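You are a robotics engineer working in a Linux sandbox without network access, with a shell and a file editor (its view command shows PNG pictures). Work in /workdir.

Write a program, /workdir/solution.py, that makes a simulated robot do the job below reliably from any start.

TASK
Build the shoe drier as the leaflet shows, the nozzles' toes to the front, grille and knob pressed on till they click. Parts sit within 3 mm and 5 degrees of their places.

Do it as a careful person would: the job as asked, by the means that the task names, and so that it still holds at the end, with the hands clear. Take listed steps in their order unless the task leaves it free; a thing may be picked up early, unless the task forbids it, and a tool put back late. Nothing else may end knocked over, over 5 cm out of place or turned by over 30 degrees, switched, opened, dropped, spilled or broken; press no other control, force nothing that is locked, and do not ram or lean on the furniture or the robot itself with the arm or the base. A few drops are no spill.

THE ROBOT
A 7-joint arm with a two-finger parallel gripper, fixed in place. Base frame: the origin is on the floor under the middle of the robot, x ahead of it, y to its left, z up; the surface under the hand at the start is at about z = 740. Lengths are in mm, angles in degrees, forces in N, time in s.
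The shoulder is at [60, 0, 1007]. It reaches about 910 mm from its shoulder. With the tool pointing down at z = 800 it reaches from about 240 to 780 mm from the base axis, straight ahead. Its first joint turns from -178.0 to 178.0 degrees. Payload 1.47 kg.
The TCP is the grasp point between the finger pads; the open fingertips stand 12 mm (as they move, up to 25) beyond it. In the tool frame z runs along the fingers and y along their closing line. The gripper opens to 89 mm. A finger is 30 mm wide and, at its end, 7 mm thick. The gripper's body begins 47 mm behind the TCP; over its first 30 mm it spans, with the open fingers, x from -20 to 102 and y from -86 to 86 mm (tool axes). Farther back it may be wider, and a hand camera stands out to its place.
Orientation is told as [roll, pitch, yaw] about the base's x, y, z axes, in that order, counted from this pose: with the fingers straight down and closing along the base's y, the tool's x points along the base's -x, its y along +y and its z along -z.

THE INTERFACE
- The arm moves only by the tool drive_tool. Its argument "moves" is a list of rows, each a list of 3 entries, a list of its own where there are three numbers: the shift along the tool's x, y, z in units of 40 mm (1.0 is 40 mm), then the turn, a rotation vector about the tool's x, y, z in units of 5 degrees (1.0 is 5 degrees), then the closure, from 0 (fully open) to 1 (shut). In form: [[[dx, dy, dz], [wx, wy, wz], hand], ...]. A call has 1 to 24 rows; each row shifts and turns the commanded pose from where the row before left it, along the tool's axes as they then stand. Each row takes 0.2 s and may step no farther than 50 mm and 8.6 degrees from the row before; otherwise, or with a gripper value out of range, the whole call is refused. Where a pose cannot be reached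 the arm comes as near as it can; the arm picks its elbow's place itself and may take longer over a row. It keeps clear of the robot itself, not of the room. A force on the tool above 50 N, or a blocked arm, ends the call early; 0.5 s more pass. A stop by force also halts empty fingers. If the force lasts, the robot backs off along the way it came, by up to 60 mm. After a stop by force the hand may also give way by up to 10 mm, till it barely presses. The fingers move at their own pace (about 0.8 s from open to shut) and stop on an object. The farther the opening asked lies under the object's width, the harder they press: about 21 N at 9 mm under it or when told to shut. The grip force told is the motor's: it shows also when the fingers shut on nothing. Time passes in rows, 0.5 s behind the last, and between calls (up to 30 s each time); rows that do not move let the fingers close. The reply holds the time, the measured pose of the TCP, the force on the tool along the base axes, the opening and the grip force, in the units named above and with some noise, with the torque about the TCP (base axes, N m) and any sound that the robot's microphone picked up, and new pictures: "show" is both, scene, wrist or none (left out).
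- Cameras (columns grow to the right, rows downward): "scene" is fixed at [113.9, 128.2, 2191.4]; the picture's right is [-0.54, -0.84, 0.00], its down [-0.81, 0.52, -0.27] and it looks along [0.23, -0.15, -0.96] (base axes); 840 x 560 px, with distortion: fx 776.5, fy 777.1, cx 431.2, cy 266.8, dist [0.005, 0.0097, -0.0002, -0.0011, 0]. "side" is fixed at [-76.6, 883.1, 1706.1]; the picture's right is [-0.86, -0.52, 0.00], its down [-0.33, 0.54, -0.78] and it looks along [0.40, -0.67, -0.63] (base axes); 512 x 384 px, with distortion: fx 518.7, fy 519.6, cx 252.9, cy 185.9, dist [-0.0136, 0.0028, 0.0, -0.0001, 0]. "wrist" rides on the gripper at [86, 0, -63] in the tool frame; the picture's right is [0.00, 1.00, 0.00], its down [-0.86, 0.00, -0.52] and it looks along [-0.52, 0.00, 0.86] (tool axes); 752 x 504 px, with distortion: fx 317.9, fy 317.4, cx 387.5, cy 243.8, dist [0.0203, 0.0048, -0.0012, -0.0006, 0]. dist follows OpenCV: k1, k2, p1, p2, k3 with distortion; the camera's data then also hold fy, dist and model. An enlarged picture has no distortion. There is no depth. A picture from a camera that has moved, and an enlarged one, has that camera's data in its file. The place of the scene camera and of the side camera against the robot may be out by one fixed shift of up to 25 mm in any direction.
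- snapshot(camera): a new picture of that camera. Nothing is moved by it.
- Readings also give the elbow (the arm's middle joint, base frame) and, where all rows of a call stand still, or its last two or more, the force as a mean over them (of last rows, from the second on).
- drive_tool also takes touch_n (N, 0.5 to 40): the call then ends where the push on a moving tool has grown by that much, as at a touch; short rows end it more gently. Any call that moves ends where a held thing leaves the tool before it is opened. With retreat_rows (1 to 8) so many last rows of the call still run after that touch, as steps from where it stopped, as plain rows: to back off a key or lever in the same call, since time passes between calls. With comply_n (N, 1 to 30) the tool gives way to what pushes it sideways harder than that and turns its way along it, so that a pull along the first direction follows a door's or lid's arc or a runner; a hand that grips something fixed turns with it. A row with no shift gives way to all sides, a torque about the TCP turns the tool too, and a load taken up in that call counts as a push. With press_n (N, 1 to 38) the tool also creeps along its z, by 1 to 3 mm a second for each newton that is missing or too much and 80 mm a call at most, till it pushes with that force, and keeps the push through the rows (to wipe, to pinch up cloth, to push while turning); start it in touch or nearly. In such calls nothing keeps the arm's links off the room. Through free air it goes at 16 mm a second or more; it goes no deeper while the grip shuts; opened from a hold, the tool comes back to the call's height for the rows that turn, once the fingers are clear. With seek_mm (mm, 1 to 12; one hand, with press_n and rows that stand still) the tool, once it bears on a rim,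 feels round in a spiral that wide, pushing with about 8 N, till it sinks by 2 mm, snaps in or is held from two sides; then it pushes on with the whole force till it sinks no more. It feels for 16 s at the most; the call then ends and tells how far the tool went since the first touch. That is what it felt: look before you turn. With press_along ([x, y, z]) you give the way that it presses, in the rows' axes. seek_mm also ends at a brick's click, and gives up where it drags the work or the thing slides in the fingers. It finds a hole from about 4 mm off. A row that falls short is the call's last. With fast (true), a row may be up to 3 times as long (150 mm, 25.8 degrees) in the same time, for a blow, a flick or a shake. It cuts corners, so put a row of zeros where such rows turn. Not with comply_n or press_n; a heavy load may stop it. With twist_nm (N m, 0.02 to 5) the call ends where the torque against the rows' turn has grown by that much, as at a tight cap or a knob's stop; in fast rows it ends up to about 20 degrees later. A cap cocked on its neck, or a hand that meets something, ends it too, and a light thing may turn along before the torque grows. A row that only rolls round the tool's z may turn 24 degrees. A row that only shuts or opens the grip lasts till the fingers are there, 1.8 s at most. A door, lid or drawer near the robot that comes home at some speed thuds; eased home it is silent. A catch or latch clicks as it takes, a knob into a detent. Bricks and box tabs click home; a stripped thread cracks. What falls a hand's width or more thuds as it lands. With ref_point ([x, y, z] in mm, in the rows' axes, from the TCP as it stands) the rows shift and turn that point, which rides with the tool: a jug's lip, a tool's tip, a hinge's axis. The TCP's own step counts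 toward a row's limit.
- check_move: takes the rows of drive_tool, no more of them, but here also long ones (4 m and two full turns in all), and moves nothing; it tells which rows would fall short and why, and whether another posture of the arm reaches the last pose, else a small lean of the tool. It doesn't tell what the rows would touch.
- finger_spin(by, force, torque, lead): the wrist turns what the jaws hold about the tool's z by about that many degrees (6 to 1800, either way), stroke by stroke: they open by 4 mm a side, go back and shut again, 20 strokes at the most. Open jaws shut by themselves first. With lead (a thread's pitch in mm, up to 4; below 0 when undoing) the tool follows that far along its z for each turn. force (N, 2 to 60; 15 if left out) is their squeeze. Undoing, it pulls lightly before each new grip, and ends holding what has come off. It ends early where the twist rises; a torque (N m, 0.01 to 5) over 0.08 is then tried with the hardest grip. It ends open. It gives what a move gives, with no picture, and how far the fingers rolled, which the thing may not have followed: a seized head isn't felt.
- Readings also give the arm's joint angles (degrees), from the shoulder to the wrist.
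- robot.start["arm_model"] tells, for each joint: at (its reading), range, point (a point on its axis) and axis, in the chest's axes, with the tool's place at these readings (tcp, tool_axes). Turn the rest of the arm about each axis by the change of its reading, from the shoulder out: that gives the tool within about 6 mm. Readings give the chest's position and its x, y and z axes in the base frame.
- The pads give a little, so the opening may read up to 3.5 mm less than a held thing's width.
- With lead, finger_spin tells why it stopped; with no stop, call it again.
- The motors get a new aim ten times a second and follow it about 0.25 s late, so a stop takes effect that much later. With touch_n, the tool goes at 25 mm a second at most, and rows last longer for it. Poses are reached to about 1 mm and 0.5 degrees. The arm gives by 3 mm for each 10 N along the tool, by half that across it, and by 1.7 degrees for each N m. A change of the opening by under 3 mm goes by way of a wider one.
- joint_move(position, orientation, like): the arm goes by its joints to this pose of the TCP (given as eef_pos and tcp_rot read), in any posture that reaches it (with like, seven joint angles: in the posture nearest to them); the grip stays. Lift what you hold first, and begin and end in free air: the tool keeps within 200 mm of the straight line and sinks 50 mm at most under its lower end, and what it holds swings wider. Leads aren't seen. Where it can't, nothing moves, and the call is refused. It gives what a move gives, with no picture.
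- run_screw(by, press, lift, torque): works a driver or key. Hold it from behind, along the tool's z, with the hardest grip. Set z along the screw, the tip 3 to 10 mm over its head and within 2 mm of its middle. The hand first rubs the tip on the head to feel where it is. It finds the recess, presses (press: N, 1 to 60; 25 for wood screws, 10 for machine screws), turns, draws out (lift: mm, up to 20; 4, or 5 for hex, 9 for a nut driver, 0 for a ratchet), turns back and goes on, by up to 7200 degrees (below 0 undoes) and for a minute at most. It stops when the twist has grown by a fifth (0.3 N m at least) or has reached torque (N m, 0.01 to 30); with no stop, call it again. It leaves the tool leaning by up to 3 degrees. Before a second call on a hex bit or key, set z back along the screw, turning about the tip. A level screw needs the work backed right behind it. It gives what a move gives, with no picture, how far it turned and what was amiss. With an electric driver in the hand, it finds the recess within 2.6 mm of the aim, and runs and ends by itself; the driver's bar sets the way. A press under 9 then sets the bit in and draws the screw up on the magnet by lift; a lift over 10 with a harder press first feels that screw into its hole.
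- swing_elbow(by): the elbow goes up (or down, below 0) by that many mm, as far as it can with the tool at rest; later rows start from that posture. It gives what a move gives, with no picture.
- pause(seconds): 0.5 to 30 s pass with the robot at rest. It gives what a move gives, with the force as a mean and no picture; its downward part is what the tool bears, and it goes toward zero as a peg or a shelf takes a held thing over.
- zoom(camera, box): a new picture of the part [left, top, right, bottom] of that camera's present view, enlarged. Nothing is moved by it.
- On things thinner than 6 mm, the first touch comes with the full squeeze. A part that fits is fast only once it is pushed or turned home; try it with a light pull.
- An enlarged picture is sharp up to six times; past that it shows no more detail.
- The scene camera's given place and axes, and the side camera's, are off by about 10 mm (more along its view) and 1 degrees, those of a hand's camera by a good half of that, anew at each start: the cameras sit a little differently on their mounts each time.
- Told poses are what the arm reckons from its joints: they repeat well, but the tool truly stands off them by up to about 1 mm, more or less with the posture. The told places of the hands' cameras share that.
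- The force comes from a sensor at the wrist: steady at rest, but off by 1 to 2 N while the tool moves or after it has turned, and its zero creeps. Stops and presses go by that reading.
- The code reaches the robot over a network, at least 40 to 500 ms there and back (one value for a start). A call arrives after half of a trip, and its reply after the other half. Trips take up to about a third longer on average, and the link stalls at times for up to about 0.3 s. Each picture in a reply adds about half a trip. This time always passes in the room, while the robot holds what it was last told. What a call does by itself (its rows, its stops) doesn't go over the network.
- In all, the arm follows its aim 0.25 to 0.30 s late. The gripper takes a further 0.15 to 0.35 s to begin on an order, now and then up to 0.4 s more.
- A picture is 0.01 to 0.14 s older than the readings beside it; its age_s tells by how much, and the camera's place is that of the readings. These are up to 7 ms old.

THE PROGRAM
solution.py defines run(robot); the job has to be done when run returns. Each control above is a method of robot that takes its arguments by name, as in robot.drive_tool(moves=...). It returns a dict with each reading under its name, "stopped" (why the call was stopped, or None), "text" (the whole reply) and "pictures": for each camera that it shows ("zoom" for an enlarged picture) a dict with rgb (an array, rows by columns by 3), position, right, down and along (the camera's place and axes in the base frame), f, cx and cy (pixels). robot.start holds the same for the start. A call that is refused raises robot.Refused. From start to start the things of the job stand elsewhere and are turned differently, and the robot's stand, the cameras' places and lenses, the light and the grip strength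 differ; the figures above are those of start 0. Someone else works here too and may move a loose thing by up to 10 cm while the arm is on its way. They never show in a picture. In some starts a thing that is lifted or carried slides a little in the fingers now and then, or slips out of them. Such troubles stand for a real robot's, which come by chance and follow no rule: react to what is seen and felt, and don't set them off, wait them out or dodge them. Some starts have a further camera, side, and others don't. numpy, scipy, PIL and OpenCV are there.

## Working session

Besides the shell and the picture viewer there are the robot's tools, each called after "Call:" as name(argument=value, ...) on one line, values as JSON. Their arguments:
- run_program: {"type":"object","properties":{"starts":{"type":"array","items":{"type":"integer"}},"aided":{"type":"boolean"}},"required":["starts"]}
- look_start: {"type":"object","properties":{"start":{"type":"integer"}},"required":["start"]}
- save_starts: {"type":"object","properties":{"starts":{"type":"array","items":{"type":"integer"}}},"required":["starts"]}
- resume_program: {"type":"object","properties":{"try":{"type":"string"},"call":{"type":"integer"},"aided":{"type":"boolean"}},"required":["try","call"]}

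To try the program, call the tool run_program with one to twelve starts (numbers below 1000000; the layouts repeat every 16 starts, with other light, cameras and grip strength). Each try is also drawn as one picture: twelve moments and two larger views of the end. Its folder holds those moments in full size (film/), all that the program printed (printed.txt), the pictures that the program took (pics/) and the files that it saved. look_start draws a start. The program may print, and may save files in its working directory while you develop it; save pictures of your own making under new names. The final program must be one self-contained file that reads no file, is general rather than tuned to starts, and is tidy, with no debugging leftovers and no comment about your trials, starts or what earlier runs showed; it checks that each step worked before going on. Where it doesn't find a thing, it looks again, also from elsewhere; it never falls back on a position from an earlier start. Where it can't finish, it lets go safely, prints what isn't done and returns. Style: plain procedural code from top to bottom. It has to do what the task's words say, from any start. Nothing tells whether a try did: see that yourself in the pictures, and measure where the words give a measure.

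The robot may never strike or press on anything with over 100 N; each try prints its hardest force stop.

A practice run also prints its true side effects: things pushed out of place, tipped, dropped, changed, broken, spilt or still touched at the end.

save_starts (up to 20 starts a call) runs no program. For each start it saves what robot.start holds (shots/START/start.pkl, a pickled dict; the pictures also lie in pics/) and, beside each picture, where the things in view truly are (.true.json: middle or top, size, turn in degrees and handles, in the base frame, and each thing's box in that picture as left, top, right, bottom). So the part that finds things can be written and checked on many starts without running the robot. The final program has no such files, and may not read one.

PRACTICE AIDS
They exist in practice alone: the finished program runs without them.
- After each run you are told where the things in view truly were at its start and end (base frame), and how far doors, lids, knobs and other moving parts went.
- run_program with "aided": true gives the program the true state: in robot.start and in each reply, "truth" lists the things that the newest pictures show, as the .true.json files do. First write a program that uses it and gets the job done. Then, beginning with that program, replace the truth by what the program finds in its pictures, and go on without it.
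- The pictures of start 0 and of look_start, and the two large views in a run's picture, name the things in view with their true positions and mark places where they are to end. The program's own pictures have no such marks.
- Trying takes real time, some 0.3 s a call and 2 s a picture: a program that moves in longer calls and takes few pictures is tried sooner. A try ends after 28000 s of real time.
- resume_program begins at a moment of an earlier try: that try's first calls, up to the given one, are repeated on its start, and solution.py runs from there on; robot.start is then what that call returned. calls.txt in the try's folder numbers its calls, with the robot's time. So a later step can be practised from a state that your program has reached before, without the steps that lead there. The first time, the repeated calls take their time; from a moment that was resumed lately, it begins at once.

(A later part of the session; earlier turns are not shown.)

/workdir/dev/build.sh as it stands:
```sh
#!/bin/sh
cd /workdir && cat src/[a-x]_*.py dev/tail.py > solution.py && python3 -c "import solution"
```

Call:
run_program(starts=[7008,7009,7010,7011,7026,7031,7036,7038,7039,7040,7044,7051])

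```text
start 7008: the program ran to its end; ended at 913 s after 579 calls; force stops 0; side effects: none; picture: runs/035_start7008/film.png
truly, at the start (base frame, mm): drip collar middle [733.0, 285.0, 756.0], turned 9.0 degrees; air tube middle [576.0, 411.0, 757.0], turned -1.0 degrees; nozzle middle [450.0, -275.0, 784.0], turned -90.0 degrees; drip collar middle [418.0, 317.0, 758.0], turned -79.0 degrees; air tube middle [505.0, 394.0, 782.0], turned -96.0 degrees; nozzle middle [450.0, -385.0, 784.0], turned -90.0 degrees; drip collar middle [666.0, 383.0, 753.0], turned -148.0 degrees; air tube middle [602.0, 203.0, 792.0], turned 100.0 degrees; riser tube middle [710.0, -290.0, 782.0], turned -137.0 degrees; nozzle middle [565.0, -275.0, 784.0], turned -90.0 degrees; drip collar middle [522.0, 177.0, 758.0], turned -14.0 degrees; air tube middle [417.0, 244.0, 792.0], turned 149.0 degrees; riser tube middle [440.0, -483.0, 772.0], turned 128.0 degrees; nozzle middle [565.0, -385.0, 784.0], turned -90.0 degrees; charcoal cartridge middle [358.0, -288.0, 762.0], turned -28.0 degrees; charcoal cartridge middle [456.0, -102.0, 772.0], turned 51.0 degrees
truly, at the end (base frame, mm): drip collar middle [557.0, -160.0, 803.0], turned -82.0 degrees; air tube middle [647.0, 61.0, 845.0], turned -119.0 degrees; nozzle middle [546.0, -160.0, 906.0], turned -90.0 degrees; drip collar middle [647.0, 60.0, 803.0], turned -139.0 degrees; air tube middle [647.0, -160.0, 845.0], turned -156.0 degrees; nozzle middle [635.0, -161.0, 956.0], turned -90.0 degrees; drip collar middle [556.0, 60.0, 803.0], turned 85.0 degrees; air tube middle [557.0, -160.0, 845.0], turned 70.0 degrees; riser tube middle [647.0, -160.0, 905.0], turned -121.0 degrees; nozzle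 middle [546.0, 60.0, 906.0], turned -89.0 degrees; drip collar middle [647.0, -160.0, 803.0], turned -90.0 degrees; air tube middle [557.0, 61.0, 845.0], turned 118.0 degrees; riser tube middle [647.0, 61.0, 905.0], turned 173.0 degrees; nozzle middle [635.0, 61.0, 956.0], turned -91.0 degrees; charcoal cartridge middle [567.0, -96.0, 817.0], turned -14.0 degrees; charcoal cartridge middle [566.0, -4.0, 817.0], turned 66.0 degrees
The shoe drier is built.

start 7009: the program ran to its end; ended at 1012 s after 625 calls; force stops 0; side effects: none; picture: runs/035_start7009/film.png
truly, at the start (base frame, mm): drip collar middle [430.0, 537.0, 748.0], turned -139.0 degrees; air tube middle [587.0, 504.0, 792.0], turned 149.0 degrees; nozzle middle [350.0, -125.0, 784.0], turned -90.0 degrees; drip collar middle [298.0, 443.0, 758.0], turned 67.0 degrees; air tube middle [313.0, 371.0, 792.0], turned -3.0 degrees; nozzle middle [350.0, -235.0, 784.0], turned -90.0 degrees; drip collar middle [572.0, 434.0, 758.0], turned -2.0 degrees; air tube middle [406.0, 433.0, 792.0], turned -33.0 degrees; riser tube middle [463.0, -326.0, 772.0], turned -169.0 degrees; nozzle middle [465.0, -125.0, 784.0], turned -90.0 degrees; drip collar middle [646.0, 396.0, 754.0], turned 13.0 degrees; air tube middle [345.0, 531.0, 782.0], turned -103.0 degrees; riser tube middle [589.0, -105.0, 782.0], turned -89.0 degrees; nozzle middle [465.0, -235.0, 784.0], turned -90.0 degrees; charcoal cartridge middle [281.0, -134.0, 772.0], turned -170.0 degrees; charcoal cartridge middle [285.0, -175.0, 772.0], turned 27.0 degrees
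truly, at the end (base frame, mm): drip collar middle [458.0, -10.0, 803.0], turned -146.0 degrees; air tube middle [458.0, -10.0, 845.0], turned 119.0 degrees; nozzle middle [446.0, -11.0, 906.0], turned -88.0 degrees; drip collar middle [547.0, 210.0, 803.0], turned -38.0 degrees; air tube middle [548.0, -10.0, 845.0], turned -63.0 degrees; nozzle middle [537.0, -10.0, 956.0], turned -89.0 degrees; drip collar middle [548.0, -10.0, 803.0], turned -32.0 degrees; air tube middle [457.0, 210.0, 845.0], turned -48.0 degrees; riser tube middle [548.0, -10.0, 905.0], turned -124.0 degrees; nozzle middle [446.0, 210.0, 906.0], turned -91.0 degrees; drip collar middle [457.0, 210.0, 803.0], turned -110.0 degrees; air tube middle [547.0, 210.0, 845.0], turned -133.0 degrees; riser tube middle [547.0, 210.0, 905.0], turned -44.0 degrees; nozzle middle [535.0, 210.0, 956.0], turned -90.0 degrees; charcoal cartridge middle [467.0, 54.0, 817.0], turned -171.0 degrees; charcoal cartridge middle [466.0, 146.0, 817.0], turned 134.0 degrees
The shoe drier is built.

start 7010: the program ran to its end; ended at 1079 s after 708 calls; force stops 0; side effects: none; picture: runs/035_start7010/film.png
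truly, at the start (base frame, mm): drip collar middle [474.0, 485.0, 758.0], turned -168.0 degrees; air tube middle [735.0, 315.0, 792.0], turned -158.0 degrees; nozzle middle [479.0, -113.0, 783.0], turned 152.0 degrees; drip collar middle [622.0, 550.0, 748.0], turned -143.0 degrees; air tube middle [552.0, 296.0, 792.0], turned 80.0 degrees; nozzle middle [500.0, -235.0, 784.0], turned -90.0 degrees; drip collar middle [725.0, 480.0, 758.0], turned -115.0 degrees; air tube middle [655.0, 296.0, 792.0], turned -91.0 degrees; riser tube middle [722.0, -149.0, 782.0], turned -21.0 degrees; nozzle middle [572.0, -143.0, 769.0], turned 153.0 degrees; drip collar middle [553.0, 392.0, 758.0], turned 160.0 degrees; air tube middle [429.0, 359.0, 792.0], turned 158.0 degrees; riser tube middle [458.0, -303.0, 782.0], turned -57.0 degrees; nozzle middle [615.0, -235.0, 784.0], turned -90.0 degrees; charcoal cartridge middle [769.0, 89.0, 772.0], turned -95.0 degrees; charcoal cartridge middle [454.0, 0.0, 772.0], turned -33.0 degrees
truly, at the end (base frame, mm): drip collar middle [697.0, 211.0, 803.0], turned 162.0 degrees; air tube middle [608.0, -10.0, 845.0], turned 172.0 degrees; nozzle middle [686.0, 212.0, 956.0], turned -90.0 degrees; drip collar middle [607.0, 210.0, 803.0], turned 111.0 degrees; air tube middle [697.0, -9.0, 845.0], turned 49.0 degrees; nozzle middle [596.0, -9.0, 906.0], turned -90.0 degrees; drip collar middle [608.0, -10.0, 803.0], turned -55.0 degrees; air tube middle [607.0, 211.0, 845.0], turned -137.0 degrees; riser tube middle [697.0, -10.0, 905.0], turned -41.0 degrees; nozzle middle [686.0, -9.0, 956.0], turned -90.0 degrees; drip collar middle [697.0, -10.0, 803.0], turned 145.0 degrees; air tube middle [697.0, 211.0, 845.0], turned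 128.0 degrees; riser tube middle [697.0, 211.0, 905.0], turned -12.0 degrees; nozzle middle [596.0, 210.0, 906.0], turned -90.0 degrees; charcoal cartridge middle [617.0, 54.0, 817.0], turned -96.0 degrees; charcoal cartridge middle [616.0, 147.0, 817.0], turned -18.0 degrees
The shoe drier is built.

start 7011: the program ran to its end; ended at 903 s after 609 calls; force stops 0; side effects: none; picture: runs/035_start7011/film.png
truly, at the start (base frame, mm): drip collar middle [329.0, 401.0, 758.0], turned -158.0 degrees; air tube middle [372.0, 506.0, 782.0], turned 157.0 degrees; nozzle middle [400.0, -175.0, 784.0], turned -90.0 degrees; drip collar middle [363.0, 319.0, 758.0], turned 169.0 degrees; air tube middle [610.0, 243.0, 792.0], turned -5.0 degrees; nozzle middle [386.0, -269.0, 783.0], turned 117.0 degrees; drip collar middle [420.0, 421.0, 758.0], turned 58.0 degrees; air tube middle [469.0, 497.0, 782.0], turned -122.0 degrees; riser tube middle [612.0, -192.0, 782.0], turned -2.0 degrees; nozzle middle [515.0, -175.0, 784.0], turned -90.0 degrees; drip collar middle [589.0, 500.0, 748.0], turned 171.0 degrees; air tube middle [627.0, 382.0, 792.0], turned -168.0 degrees; riser tube middle [388.0, -430.0, 758.0], turned 176.0 degrees; nozzle middle [515.0, -285.0, 784.0], turned -90.0 degrees; charcoal cartridge middle [532.0, -224.0, 772.0], turned -156.0 degrees; charcoal cartridge middle [336.0, 151.0, 772.0], turned -178.0 degrees
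truly, at the end (base frame, mm): drip collar middle [597.0, -60.0, 803.0], turned 157.0 degrees; air tube middle [597.0, 160.0, 845.0], turned 112.0 degrees; nozzle middle [496.0, -59.0, 906.0], turned -90.0 degrees; drip collar middle [598.0, 160.0, 803.0], turned 170.0 degrees; air tube middle [507.0, -60.0, 845.0], turned -58.0 degrees; nozzle middle [585.0, -60.0, 956.0], turned -90.0 degrees; drip collar middle [507.0, 160.0, 803.0], turned 58.0 degrees; air tube middle [508.0, 160.0, 845.0], turned -151.0 degrees; riser tube middle [597.0, 160.0, 905.0], turned 29.0 degrees; nozzle middle [496.0, 160.0, 906.0], turned -90.0 degrees; drip collar middle [508.0, -60.0, 803.0], turned 132.0 degrees; air tube middle [597.0, -60.0, 845.0], turned 162.0 degrees; riser tube middle [597.0, -60.0, 905.0], turned -39.0 degrees; nozzle middle [586.0, 160.0, 956.0], turned -90.0 degrees; charcoal cartridge middle [516.0, 3.0, 817.0], turned -81.0 degrees; charcoal cartridge middle [516.0, 96.0, 817.0], turned 163.0 degrees
The shoe drier is built.

start 7026: the program ran to its end; ended at 1275 s after 705 calls; force stops 0; side effects: none; picture: runs/035_start7026/film.png
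truly, at the start (base frame, mm): drip collar middle [474.0, 485.0, 758.0], turned -168.0 degrees; air tube middle [735.0, 315.0, 792.0], turned -158.0 degrees; nozzle middle [479.0, -113.0, 783.0], turned 152.0 degrees; drip collar middle [622.0, 550.0, 748.0], turned -143.0 degrees; air tube middle [552.0, 296.0, 792.0], turned 80.0 degrees; nozzle middle [500.0, -235.0, 784.0], turned -90.0 degrees; drip collar middle [725.0, 480.0, 758.0], turned -115.0 degrees; air tube middle [655.0, 296.0, 792.0], turned -91.0 degrees; riser tube middle [722.0, -149.0, 782.0], turned -21.0 degrees; nozzle middle [572.0, -143.0, 769.0], turned 153.0 degrees; drip collar middle [553.0, 392.0, 758.0], turned 160.0 degrees; air tube middle [429.0, 359.0, 792.0], turned 158.0 degrees; riser tube middle [458.0, -303.0, 782.0], turned -57.0 degrees; nozzle middle [615.0, -235.0, 784.0], turned -90.0 degrees; charcoal cartridge middle [769.0, 89.0, 772.0], turned -95.0 degrees; charcoal cartridge middle [454.0, 0.0, 772.0], turned -33.0 degrees
truly, at the end (base frame, mm): drip collar middle [697.0, 211.0, 803.0], turned 163.0 degrees; air tube middle [607.0, -10.0, 845.0], turned 172.0 degrees; nozzle middle [684.0, 210.0, 956.0], turned -89.0 degrees; drip collar middle [608.0, 210.0, 803.0], turned 111.0 degrees; air tube middle [697.0, -9.0, 845.0], turned 50.0 degrees; nozzle middle [596.0, -10.0, 906.0], turned -89.0 degrees; drip collar middle [608.0, -9.0, 803.0], turned 125.0 degrees; air tube middle [607.0, 211.0, 845.0], turned -136.0 degrees; riser tube middle [697.0, 210.0, 905.0], turned 10.0 degrees; nozzle middle [686.0, -10.0, 956.0], turned -89.0 degrees; drip collar middle [697.0, -10.0, 803.0], turned 100.0 degrees; air tube middle [697.0, 210.0, 845.0], turned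 128.0 degrees; riser tube middle [698.0, -9.0, 905.0], turned -27.0 degrees; nozzle middle [595.0, 211.0, 906.0], turned -90.0 degrees; charcoal cartridge middle [615.0, 54.0, 817.0], turned -95.0 degrees; charcoal cartridge middle [616.0, 147.0, 817.0], turned -18.0 degrees
The shoe drier is built.

start 7031: the program ran to its end; ended at 1285 s after 741 calls; force stops 0; side effects: none; picture: runs/035_start7031/film.png
truly, at the start (base frame, mm): drip collar middle [454.0, 503.0, 748.0], turned -114.0 degrees; air tube middle [568.0, 483.0, 782.0], turned 58.0 degrees; nozzle middle [500.0, -175.0, 784.0], turned -90.0 degrees; drip collar middle [744.0, 266.0, 758.0], turned -114.0 degrees; air tube middle [633.0, 349.0, 792.0], turned 5.0 degrees; nozzle middle [485.0, -276.0, 784.0], turned 124.0 degrees; drip collar middle [565.0, 410.0, 758.0], turned -90.0 degrees; air tube middle [476.0, 246.0, 792.0], turned -151.0 degrees; riser tube middle [839.0, -293.0, 758.0], turned 80.0 degrees; nozzle middle [615.0, -175.0, 784.0], turned -90.0 degrees; drip collar middle [730.0, 421.0, 758.0], turned 8.0 degrees; air tube middle [662.0, 486.0, 782.0], turned 106.0 degrees; riser tube middle [609.0, -343.0, 782.0], turned -91.0 degrees; nozzle middle [615.0, -285.0, 784.0], turned -90.0 degrees; charcoal cartridge middle [614.0, 267.0, 772.0], turned -6.0 degrees; charcoal cartridge middle [444.0, 49.0, 772.0], turned 109.0 degrees
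truly, at the end (base frame, mm): drip collar middle [698.0, 160.0, 803.0], turned -175.0 degrees; air tube middle [697.0, -60.0, 845.0], turned 13.0 degrees; nozzle middle [684.0, -60.0, 956.0], turned -91.0 degrees; drip collar middle [698.0, -60.0, 803.0], turned -174.0 degrees; air tube middle [697.0, 161.0, 845.0], turned -10.0 degrees; nozzle middle [686.0, 160.0, 956.0], turned -90.0 degrees; drip collar middle [608.0, 161.0, 803.0], turned -135.0 degrees; air tube middle [607.0, 160.0, 845.0], turned 155.0 degrees; riser tube middle [696.0, -60.0, 905.0], turned 47.0 degrees; nozzle middle [596.0, 160.0, 906.0], turned -89.0 degrees; drip collar middle [607.0, -61.0, 803.0], turned -21.0 degrees; air tube middle [607.0, -59.0, 845.0], turned 61.0 degrees; riser tube middle [697.0, 160.0, 905.0], turned 0.0 degrees; nozzle middle [596.0, -59.0, 906.0], turned -90.0 degrees; charcoal cartridge middle [617.0, 96.0, 817.0], turned -20.0 degrees; charcoal cartridge middle [616.0, 4.0, 817.0], turned 105.0 degrees
The shoe drier is built.

start 7036: the program ran to its end; ended at 842 s after 598 calls; force stops 0; side effects: none; picture: runs/035_start7036/film.png
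truly, at the start (base frame, mm): drip collar middle [512.0, 496.0, 748.0], turned -98.0 degrees; air tube middle [652.0, 445.0, 792.0], turned 83.0 degrees; nozzle middle [400.0, -175.0, 784.0], turned -90.0 degrees; drip collar middle [351.0, 269.0, 758.0], turned -144.0 degrees; air tube middle [666.0, 360.0, 792.0], turned -131.0 degrees; nozzle middle [400.0, -285.0, 784.0], turned -90.0 degrees; drip collar middle [368.0, 430.0, 758.0], turned -152.0 degrees; air tube middle [636.0, 274.0, 792.0], turned -19.0 degrees; riser tube middle [539.0, -354.0, 782.0], turned 36.0 degrees; nozzle middle [515.0, -175.0, 784.0], turned -90.0 degrees; drip collar middle [465.0, 290.0, 758.0], turned 24.0 degrees; air tube middle [583.0, 425.0, 792.0], turned 138.0 degrees; riser tube middle [745.0, -265.0, 758.0], turned 90.0 degrees; nozzle middle [515.0, -285.0, 784.0], turned -90.0 degrees; charcoal cartridge middle [341.0, -112.0, 772.0], turned -13.0 degrees; charcoal cartridge middle [399.0, -20.0, 772.0], turned 15.0 degrees
truly, at the end (base frame, mm): drip collar middle [508.0, -60.0, 803.0], turned 112.0 degrees; air tube middle [507.0, -59.0, 845.0], turned 37.0 degrees; nozzle middle [495.0, -60.0, 906.0], turned -90.0 degrees; drip collar middle [598.0, 160.0, 803.0], turned -174.0 degrees; air tube middle [507.0, 161.0, 845.0], turned -147.0 degrees; nozzle middle [586.0, -58.0, 956.0], turned -90.0 degrees; drip collar middle [508.0, 160.0, 803.0], turned -152.0 degrees; air tube middle [597.0, 160.0, 845.0], turned -35.0 degrees; riser tube middle [597.0, 161.0, 905.0], turned 81.0 degrees; nozzle middle [495.0, 160.0, 906.0], turned -90.0 degrees; drip collar middle [598.0, -59.0, 803.0], turned -21.0 degrees; air tube middle [597.0, -59.0, 845.0],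 turned 93.0 degrees; riser tube middle [597.0, -59.0, 905.0], turned -121.0 degrees; nozzle middle [586.0, 161.0, 956.0], turned -90.0 degrees; charcoal cartridge middle [516.0, 5.0, 817.0], turned 2.0 degrees; charcoal cartridge middle [515.0, 97.0, 817.0], turned 30.0 degrees
The shoe drier is built.

start 7038: the program ran to its end; ended at 826 s after 572 calls; force stops 0; side effects: none; picture: runs/035_start7038/film.png
truly, at the start (base frame, mm): drip collar middle [393.0, 365.0, 757.0], turned 176.0 degrees; air tube middle [628.0, 221.0, 792.0], turned 179.0 degrees; nozzle middle [400.0, -275.0, 784.0], turned -90.0 degrees; drip collar middle [322.0, 240.0, 757.0], turned -20.0 degrees; air tube middle [525.0, 224.0, 792.0], turned 119.0 degrees; nozzle middle [400.0, -385.0, 784.0], turned -90.0 degrees; drip collar middle [643.0, 332.0, 758.0], turned -115.0 degrees; air tube middle [521.0, 405.0, 757.0], turned 0.0 degrees; riser tube middle [641.0, -423.0, 782.0], turned -8.0 degrees; nozzle middle [515.0, -275.0, 784.0], turned -90.0 degrees; drip collar middle [607.0, 148.0, 758.0], turned 109.0 degrees; air tube middle [328.0, 102.0, 792.0], turned 84.0 degrees; riser tube middle [707.0, -350.0, 772.0], turned -114.0 degrees; nozzle middle [515.0, -385.0, 784.0], turned -90.0 degrees; charcoal cartridge middle [443.0, 151.0, 772.0], turned -76.0 degrees; charcoal cartridge middle [430.0, -332.0, 772.0], turned -162.0 degrees
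truly, at the end (base frame, mm): drip collar middle [596.0, -160.0, 803.0], turned 67.0 degrees; air tube middle [508.0, -160.0, 845.0], turned 149.0 degrees; nozzle middle [494.0, 60.0, 906.0], turned -90.0 degrees; drip collar middle [507.0, 60.0, 803.0], turned 26.0 degrees; air tube middle [598.0, -160.0, 845.0], turned 75.0 degrees; nozzle middle [586.0, -160.0, 956.0], turned -89.0 degrees; drip collar middle [597.0, 60.0, 803.0], turned -160.0 degrees; air tube middle [597.0, 60.0, 845.0], turned 28.0 degrees; riser tube middle [598.0, -160.0, 905.0], turned 8.0 degrees; nozzle middle [585.0, 59.0, 956.0], turned -89.0 degrees; drip collar middle [507.0, -160.0, 803.0], turned -26.0 degrees; air tube middle [507.0, 60.0, 845.0], turned 85.0 degrees; riser tube middle [597.0, 60.0, 905.0], turned -84.0 degrees; nozzle middle [496.0, -161.0, 906.0], turned -89.0 degrees; charcoal cartridge middle [516.0, -4.0, 817.0], turned -91.0 degrees; charcoal cartridge middle [516.0, -96.0, 817.0], turned -88.0 degrees
The shoe drier is built.

start 7039: the program ran to its end; ended at 968 s after 570 calls; force stops 0; side effects: none; picture: runs/035_start7039/film.png
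truly, at the start (base frame, mm): drip collar middle [432.0, 444.0, 758.0], turned 24.0 degrees; air tube middle [716.0, 510.0, 757.0], turned -4.0 degrees; nozzle middle [450.0, -175.0, 784.0], turned -90.0 degrees; drip collar middle [624.0, 376.0, 758.0], turned -2.0 degrees; air tube middle [555.0, 307.0, 792.0], turned -171.0 degrees; nozzle middle [450.0, -285.0, 784.0], turned -90.0 degrees; drip collar middle [745.0, 321.0, 754.0], turned 84.0 degrees; air tube middle [461.0, 338.0, 792.0], turned 96.0 degrees; riser tube middle [707.0, -197.0, 782.0], turned -119.0 degrees; nozzle middle [565.0, -175.0, 784.0], turned -90.0 degrees; drip collar middle [526.0, 415.0, 758.0], turned 18.0 degrees; air tube middle [633.0, 307.0, 792.0], turned 116.0 degrees; riser tube middle [703.0, -264.0, 782.0], turned 125.0 degrees; nozzle middle [565.0, -285.0, 784.0], turned -90.0 degrees; charcoal cartridge middle [383.0, -291.0, 772.0], turned 44.0 degrees; charcoal cartridge middle [407.0, -129.0, 772.0], turned -9.0 degrees
truly, at the end (base frame, mm): drip collar middle [648.0, -60.0, 803.0], turned -36.0 degrees; air tube middle [648.0, 160.0, 845.0], turned -44.0 degrees; nozzle middle [547.0, -59.0, 906.0], turned -90.0 degrees; drip collar middle [557.0, 160.0, 803.0], turned -2.0 degrees; air tube middle [557.0, 160.0, 845.0], turned 174.0 degrees; nozzle middle [636.0, -59.0, 956.0], turned -90.0 degrees; drip collar middle [557.0, -59.0, 803.0], turned -19.0 degrees; air tube middle [558.0, -60.0, 845.0], turned 51.0 degrees; riser tube middle [648.0, -60.0, 905.0], turned -103.0 degrees; nozzle middle [546.0, 161.0, 906.0], turned -91.0 degrees; drip collar middle [648.0, 161.0, 803.0], turned -12.0 degrees; air tube middle [647.0, -59.0, 845.0], turned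 81.0 degrees; riser tube middle [647.0, 160.0, 905.0], turned -161.0 degrees; nozzle middle [636.0, 160.0, 956.0], turned -91.0 degrees; charcoal cartridge middle [566.0, 4.0, 817.0], turned 44.0 degrees; charcoal cartridge middle [566.0, 96.0, 817.0], turned 51.0 degrees
The shoe drier is built.

start 7040: the program ran to its end; ended at 889 s after 607 calls; force stops 0; side effects: none; picture: runs/035_start7040/film.png
truly, at the start (base frame, mm): drip collar middle [733.0, 285.0, 756.0], turned 9.0 degrees; air tube middle [575.0, 411.0, 757.0], turned -1.0 degrees; nozzle middle [450.0, -275.0, 784.0], turned -90.0 degrees; drip collar middle [418.0, 317.0, 758.0], turned -79.0 degrees; air tube middle [505.0, 394.0, 782.0], turned -96.0 degrees; nozzle middle [450.0, -385.0, 784.0], turned -90.0 degrees; drip collar middle [666.0, 383.0, 753.0], turned -148.0 degrees; air tube middle [602.0, 203.0, 792.0], turned 100.0 degrees; riser tube middle [710.0, -290.0, 782.0], turned -137.0 degrees; nozzle middle [565.0, -275.0, 784.0], turned -90.0 degrees; drip collar middle [522.0, 177.0, 758.0], turned -14.0 degrees; air tube middle [417.0, 244.0, 792.0], turned 149.0 degrees; riser tube middle [440.0, -483.0, 772.0], turned 128.0 degrees; nozzle middle [565.0, -385.0, 784.0], turned -90.0 degrees; charcoal cartridge middle [358.0, -288.0, 762.0], turned -28.0 degrees; charcoal cartridge middle [456.0, -102.0, 772.0], turned 51.0 degrees
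truly, at the end (base frame, mm): drip collar middle [557.0, -160.0, 803.0], turned 22.0 degrees; air tube middle [648.0, 60.0, 845.0], turned -119.0 degrees; nozzle middle [545.0, -160.0, 906.0], turned -90.0 degrees; drip collar middle [647.0, 61.0, 803.0], turned -169.0 degrees; air tube middle [648.0, -160.0, 845.0], turned -156.0 degrees; nozzle middle [636.0, -161.0, 956.0], turned -91.0 degrees; drip collar middle [557.0, 59.0, 803.0], turned -156.0 degrees; air tube middle [556.0, -160.0, 845.0], turned 69.0 degrees; riser tube middle [648.0, -161.0, 905.0], turned -121.0 degrees; nozzle middle [546.0, 61.0, 906.0], turned -89.0 degrees; drip collar middle [647.0, -160.0, 803.0], turned -90.0 degrees; air tube middle [557.0, 61.0, 845.0], turned 118.0 degrees; riser tube middle [647.0, 60.0, 905.0], turned 173.0 degrees; nozzle middle [635.0, 60.0, 956.0], turned -90.0 degrees; charcoal cartridge middle [566.0, -96.0, 817.0], turned -13.0 degrees; charcoal cartridge middle [566.0, -3.0, 817.0], turned 63.0 degrees
The shoe drier is built.

start 7044: the program ran to its end; ended at 1016 s after 605 calls; force stops 0; side effects: none; picture: runs/035_start7044/film.png
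truly, at the start (base frame, mm): drip collar middle [41.0, 443.0, 758.0], turned -134.0 degrees; air tube middle [197.0, 766.0, 758.0], turned -139.0 degrees; nozzle middle [477.0, 88.0, 784.0], turned -45.0 degrees; drip collar middle [59.0, 611.0, 748.0], turned -53.0 degrees; air tube middle [112.0, 415.0, 792.0], turned -133.0 degrees; nozzle middle [555.0, 11.0, 784.0], turned -45.0 degrees; drip collar middle [-18.0, 494.0, 755.0], turned -74.0 degrees; air tube middle [292.0, 639.0, 792.0], turned 121.0 degrees; riser tube middle [619.0, 216.0, 782.0], turned 16.0 degrees; nozzle middle [559.0, 170.0, 784.0], turned -45.0 degrees; drip collar middle [204.0, 518.0, 758.0], turned -136.0 degrees; air tube middle [308.0, 511.0, 792.0], turned 151.0 degrees; riser tube middle [609.0, -32.0, 782.0], turned -13.0 degrees; nozzle middle [636.0, 92.0, 784.0], turned -45.0 degrees; charcoal cartridge middle [410.0, 139.0, 772.0], turned 64.0 degrees; charcoal cartridge middle [457.0, 158.0, 772.0], turned 35.0 degrees
truly, at the end (base frame, mm): drip collar middle [380.0, 465.0, 803.0], turned -164.0 degrees; air tube middle [535.0, 310.0, 845.0], turned -44.0 degrees; nozzle middle [464.0, 238.0, 906.0], turned -44.0 degrees; drip collar middle [472.0, 246.0, 803.0], turned 156.0 degrees; air tube middle [317.0, 401.0, 845.0], turned -148.0 degrees; nozzle middle [528.0, 302.0, 956.0], turned -45.0 degrees; drip collar middle [316.0, 401.0, 803.0], turned -30.0 degrees; air tube middle [379.0, 465.0, 845.0], turned 105.0 degrees; riser tube middle [536.0, 310.0, 905.0], turned 31.0 degrees; nozzle middle [309.0, 393.0, 906.0], turned -45.0 degrees; drip collar middle [535.0, 310.0, 803.0], turned 126.0 degrees; air tube middle [472.0, 246.0, 845.0], turned 84.0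 degrees; riser tube middle [380.0, 465.0, 905.0], turned 46.0 degrees; nozzle middle [372.0, 457.0, 956.0], turned -45.0 degrees; charcoal cartridge middle [368.0, 362.0, 817.0], turned 94.0 degrees; charcoal cartridge middle [432.0, 298.0, 817.0], turned 20.0 degrees
The shoe drier is built.

start 7051: the program ran to its end; ended at 1593 s after 993 calls; force stops 0; side effects: none; picture: runs/035_start7051/film.png
truly, at the start (base frame, mm): drip collar middle [448.0, 487.0, 748.0], turned -22.0 degrees; air tube middle [438.0, 344.0, 792.0], turned -174.0 degrees; nozzle middle [400.0, -175.0, 784.0], turned -90.0 degrees; drip collar middle [353.0, 384.0, 758.0], turned -54.0 degrees; air tube middle [359.0, 530.0, 757.0], turned 176.0 degrees; nozzle middle [400.0, -285.0, 784.0], turned -90.0 degrees; drip collar middle [351.0, 241.0, 758.0], turned -102.0 degrees; air tube middle [554.0, 339.0, 792.0], turned -180.0 degrees; riser tube middle [399.0, -100.0, 782.0], turned -159.0 degrees; nozzle middle [498.0, -180.0, 783.0], turned 129.0 degrees; drip collar middle [623.0, 390.0, 758.0], turned -158.0 degrees; air tube middle [545.0, 522.0, 758.0], turned 177.0 degrees; riser tube middle [660.0, -334.0, 782.0], turned 145.0 degrees; nozzle middle [515.0, -285.0, 784.0], turned -90.0 degrees; charcoal cartridge middle [315.0, -18.0, 762.0], turned -49.0 degrees; charcoal cartridge middle [711.0, -201.0, 762.0], turned 86.0 degrees
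truly, at the end (base frame, mm): drip collar middle [507.0, -61.0, 803.0], turned -58.0 degrees; air tube middle [507.0, 160.0, 845.0], turned 161.0 degrees; nozzle middle [495.0, 160.0, 906.0], turned -91.0 degrees; drip collar middle [598.0, -60.0, 803.0], turned -129.0 degrees; air tube middle [597.0, 161.0, 845.0], turned 51.0 degrees; nozzle middle [585.0, 160.0, 956.0], turned -89.0 degrees; drip collar middle [507.0, 160.0, 803.0], turned -57.0 degrees; air tube middle [507.0, -60.0, 845.0], turned 135.0 degrees; riser tube middle [598.0, -60.0, 905.0], turned -144.0 degrees; nozzle middle [586.0, -60.0, 956.0], turned -89.0 degrees; drip collar middle [597.0, 160.0, 803.0], turned -143.0 degrees; air tube middle [598.0, -59.0, 845.0], turned 134.0 degrees; riser tube middle [596.0, 160.0, 905.0], turned -170.0 degrees; nozzle middle [496.0, -61.0, 906.0], turned -90.0 degrees; charcoal cartridge middle [515.0, 95.0, 817.0], turned -33.0 degrees; charcoal cartridge middle [516.0, 4.0, 817.0], turned 91.0 degrees
The shoe drier is built.
```

```bash
cd /workdir/dev && timeout 560 python v1.py 035; python -c "
import cv2; print(cv2.imread('o2.png').shape)"
```

```text
035_start7008 grille 0.92 0.3mm 0.7deg dz 0.0 | knob 0.92 0.8mm 1.6deg dz -0.4 []
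035_start7009 grille 0.90 0.4mm 0.3deg dz -0.4 | knob 0.90 0.3mm 3.2deg dz -0.3 [('329', 4, 'zdddddzdjddddjjdz')]
035_start7010 grille 0.92 1.2mm 0.5deg dz 1.0 | knob 0.91 0.5mm 1.7deg dz 0.1 [('91', 3, 'zdjdzddddddddjdz'), ('116', 3, 'zdjdzddjdz'), ('505', 4, 'zdjdzddjjdz')]
035_start7011 grille 0.88 0.5mm 0.2deg dz -0.5 | knob 0.90 0.5mm 1.8deg dz -0.4 [('410', 4, 'zdddddzdjddddjjdz')]
035_start7026 grille 0.89 0.1mm 0.3deg dz 0.1 | knob 0.93 0.2mm 1.4deg dz -0.2 [('587', 4, 'zdddddzdjjdddddjjdz'), ('655', 4, 'zddddzddjjdz')]
035_start7031 grille 0.88 0.3mm 0.5deg dz 0.0 | knob 0.97 0.5mm 0.3deg dz -0.4 [('333', 4, 'zdddddzdjddddjjdz'), ('564', 4, 'zdddddzdjddddjdz')]
035_start7036 grille 0.92 0.2mm 1.3deg dz 0.0 | knob 0.92 0.6mm 3.8deg dz -0.4 []
035_start7038 grille 0.93 0.3mm 0.6deg dz -0.1 | knob 0.96 0.6mm 2.9deg dz -0.3 []
035_start7039 grille 0.93 0.5mm 0.4deg dz 0.5 | knob 0.88 0.3mm 0.5deg dz 0.3 []
035_start7040 grille 0.92 0.8mm 0.3deg dz 0.8 | knob 0.91 0.5mm 1.0deg dz 0.5 [('124', 3, 'zdddddzdjddddjdz')]
035_start7044 grille 0.95 0.4mm 0.1deg dz 0.3 | knob 0.92 0.2mm 1.7deg dz -0.1 [('235', 4, 'zdjdzddddddddjjdz')]
035_start7051 grille 0.93 0.3mm 0.1deg dz 0.1 | knob 0.87 0.4mm 1.5deg dz 0.1 [('155', 3, 'zdddddzdjjddddjjdz'), ('251', 3, 'zdddddzdjddddjdz'), ('296', 3, 'zdddddzddjjddddddjdz'), ('330', 3, 'zdjdzddddddddjdz'), ('373', 3, 'zdjjdzddjjdz'), ('523', 3, 'zddddzddjdz'), ('693', 4, 'zdddddzdjddddjjdz')]
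(3618, 1500, 3)
```

```bash
cd /workdir/dev && python -c "
import cv2; im=cv2.imread('o2.png'); cv2.imwrite('o2a.png',im[:201*6]); cv2.imwrite('o2b.png',im[201*6:201*11]); cv2.imwrite('o2c.png',im[201*11:])"
```

```text
(no output)
```

View /workdir/dev/o1.png

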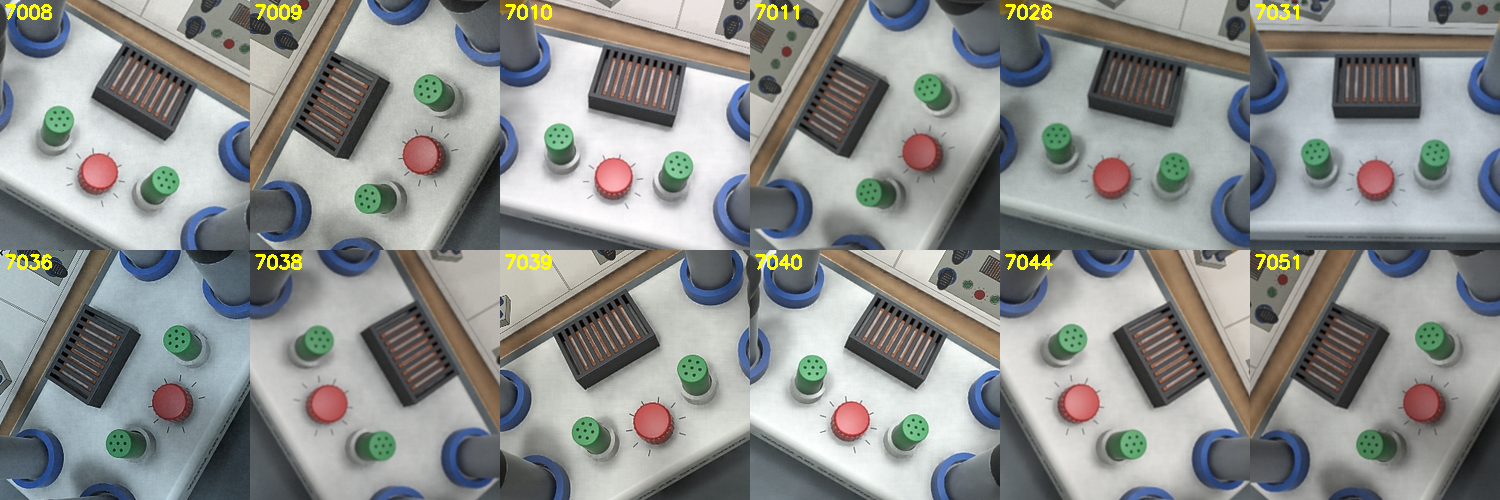

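View /workdir/dev/o2a.png

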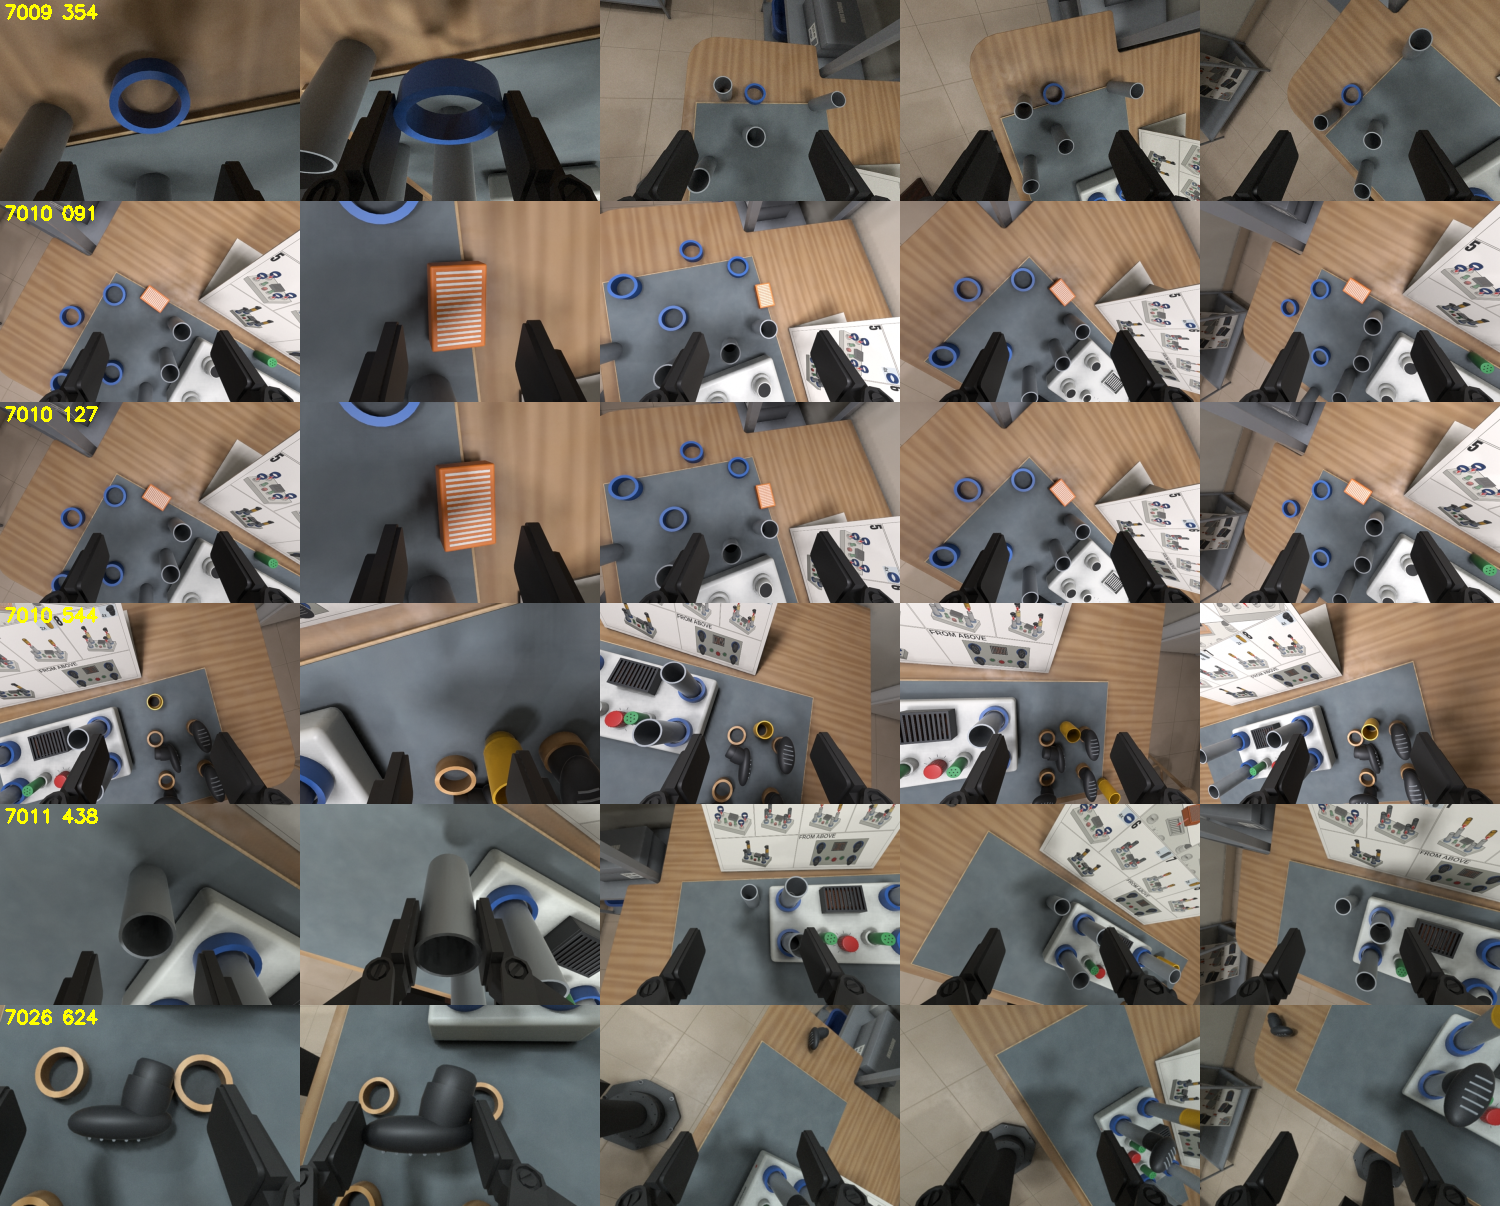

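View /workdir/dev/o2b.png

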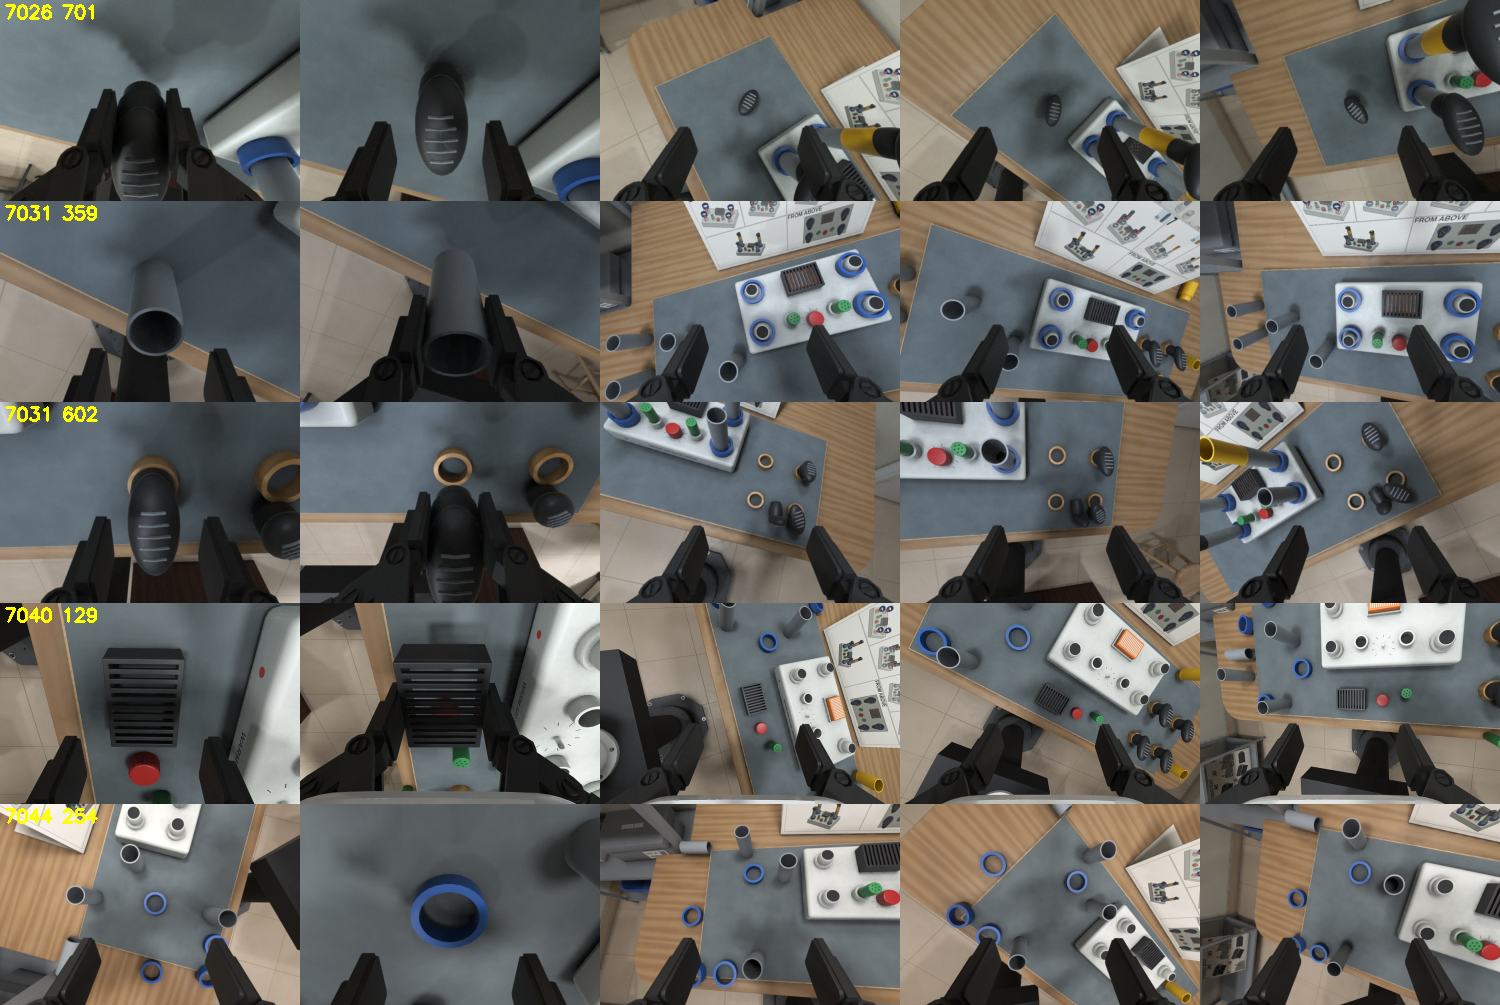

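View /workdir/dev/o2c.png

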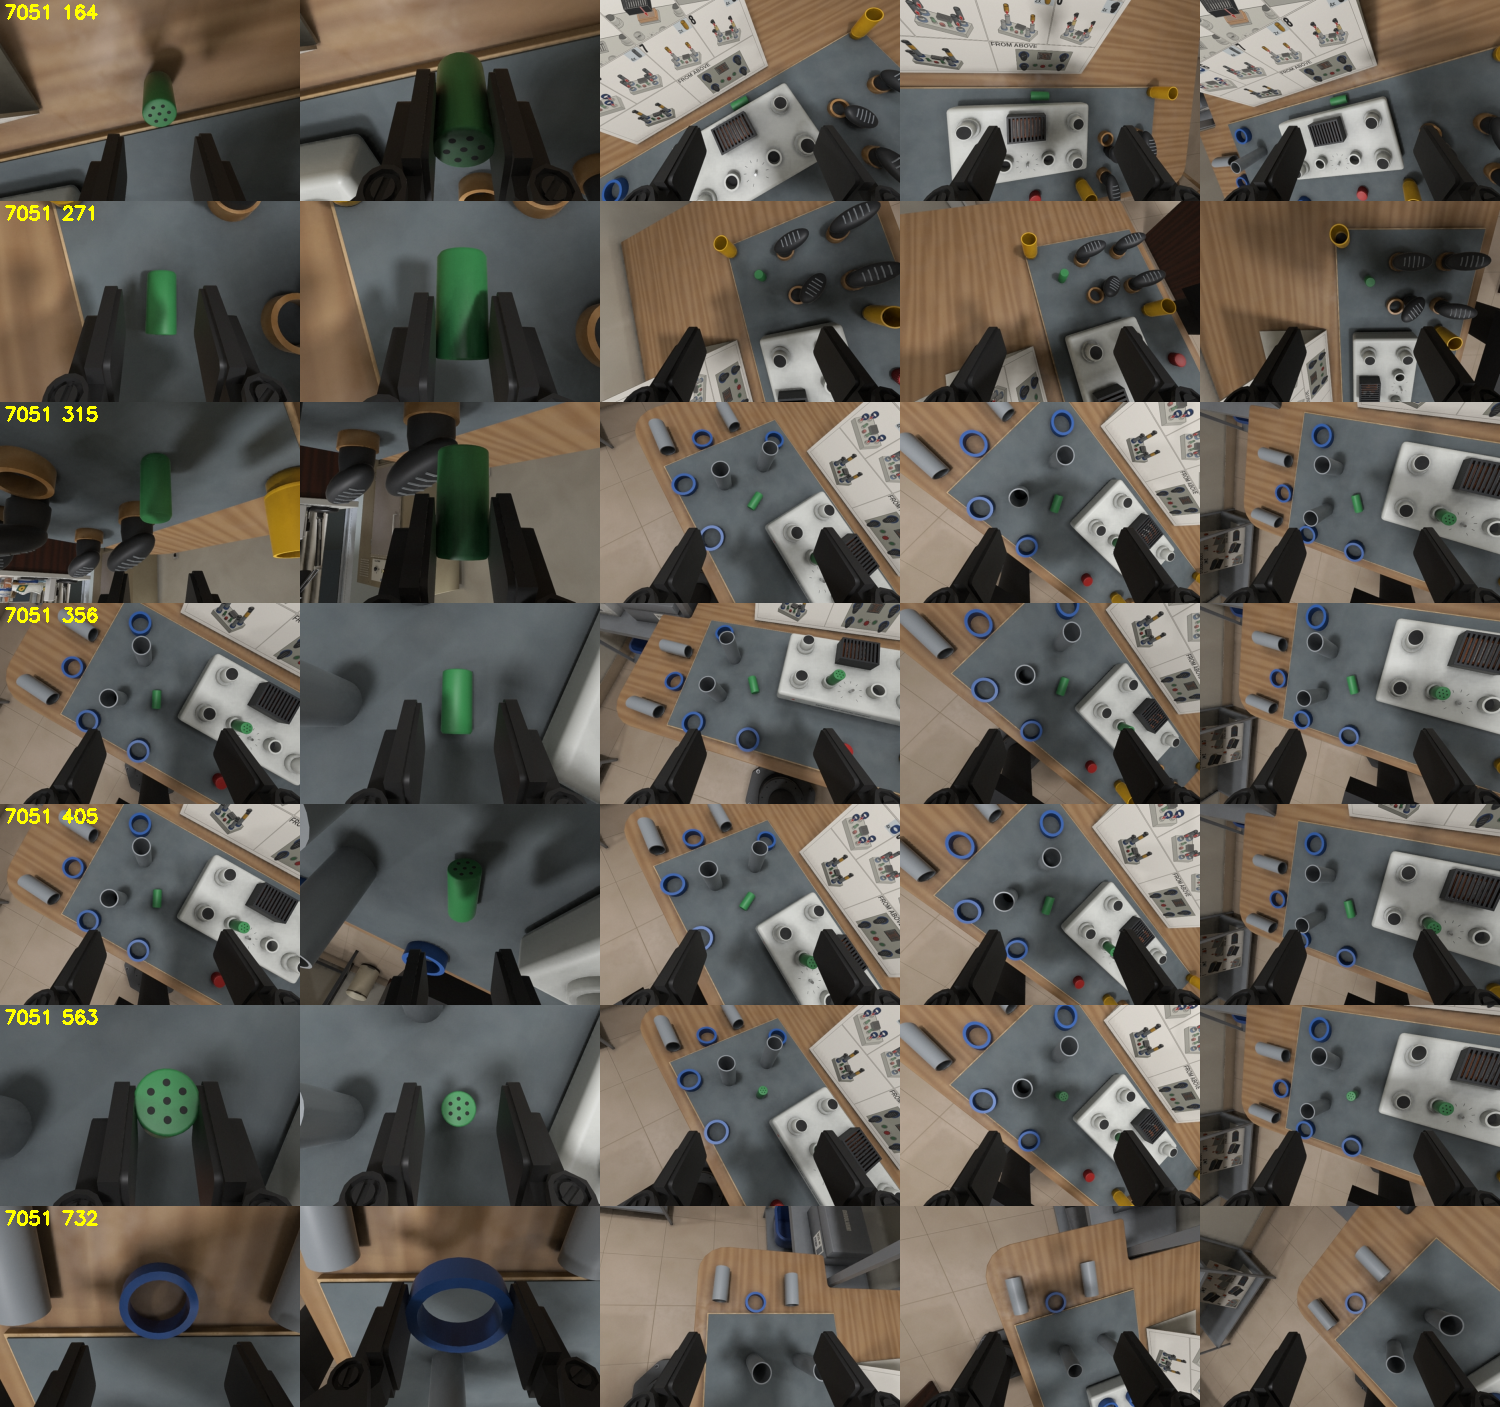

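```bash
cd /workdir && sh dev/build.sh
```

```text
(no output)
```

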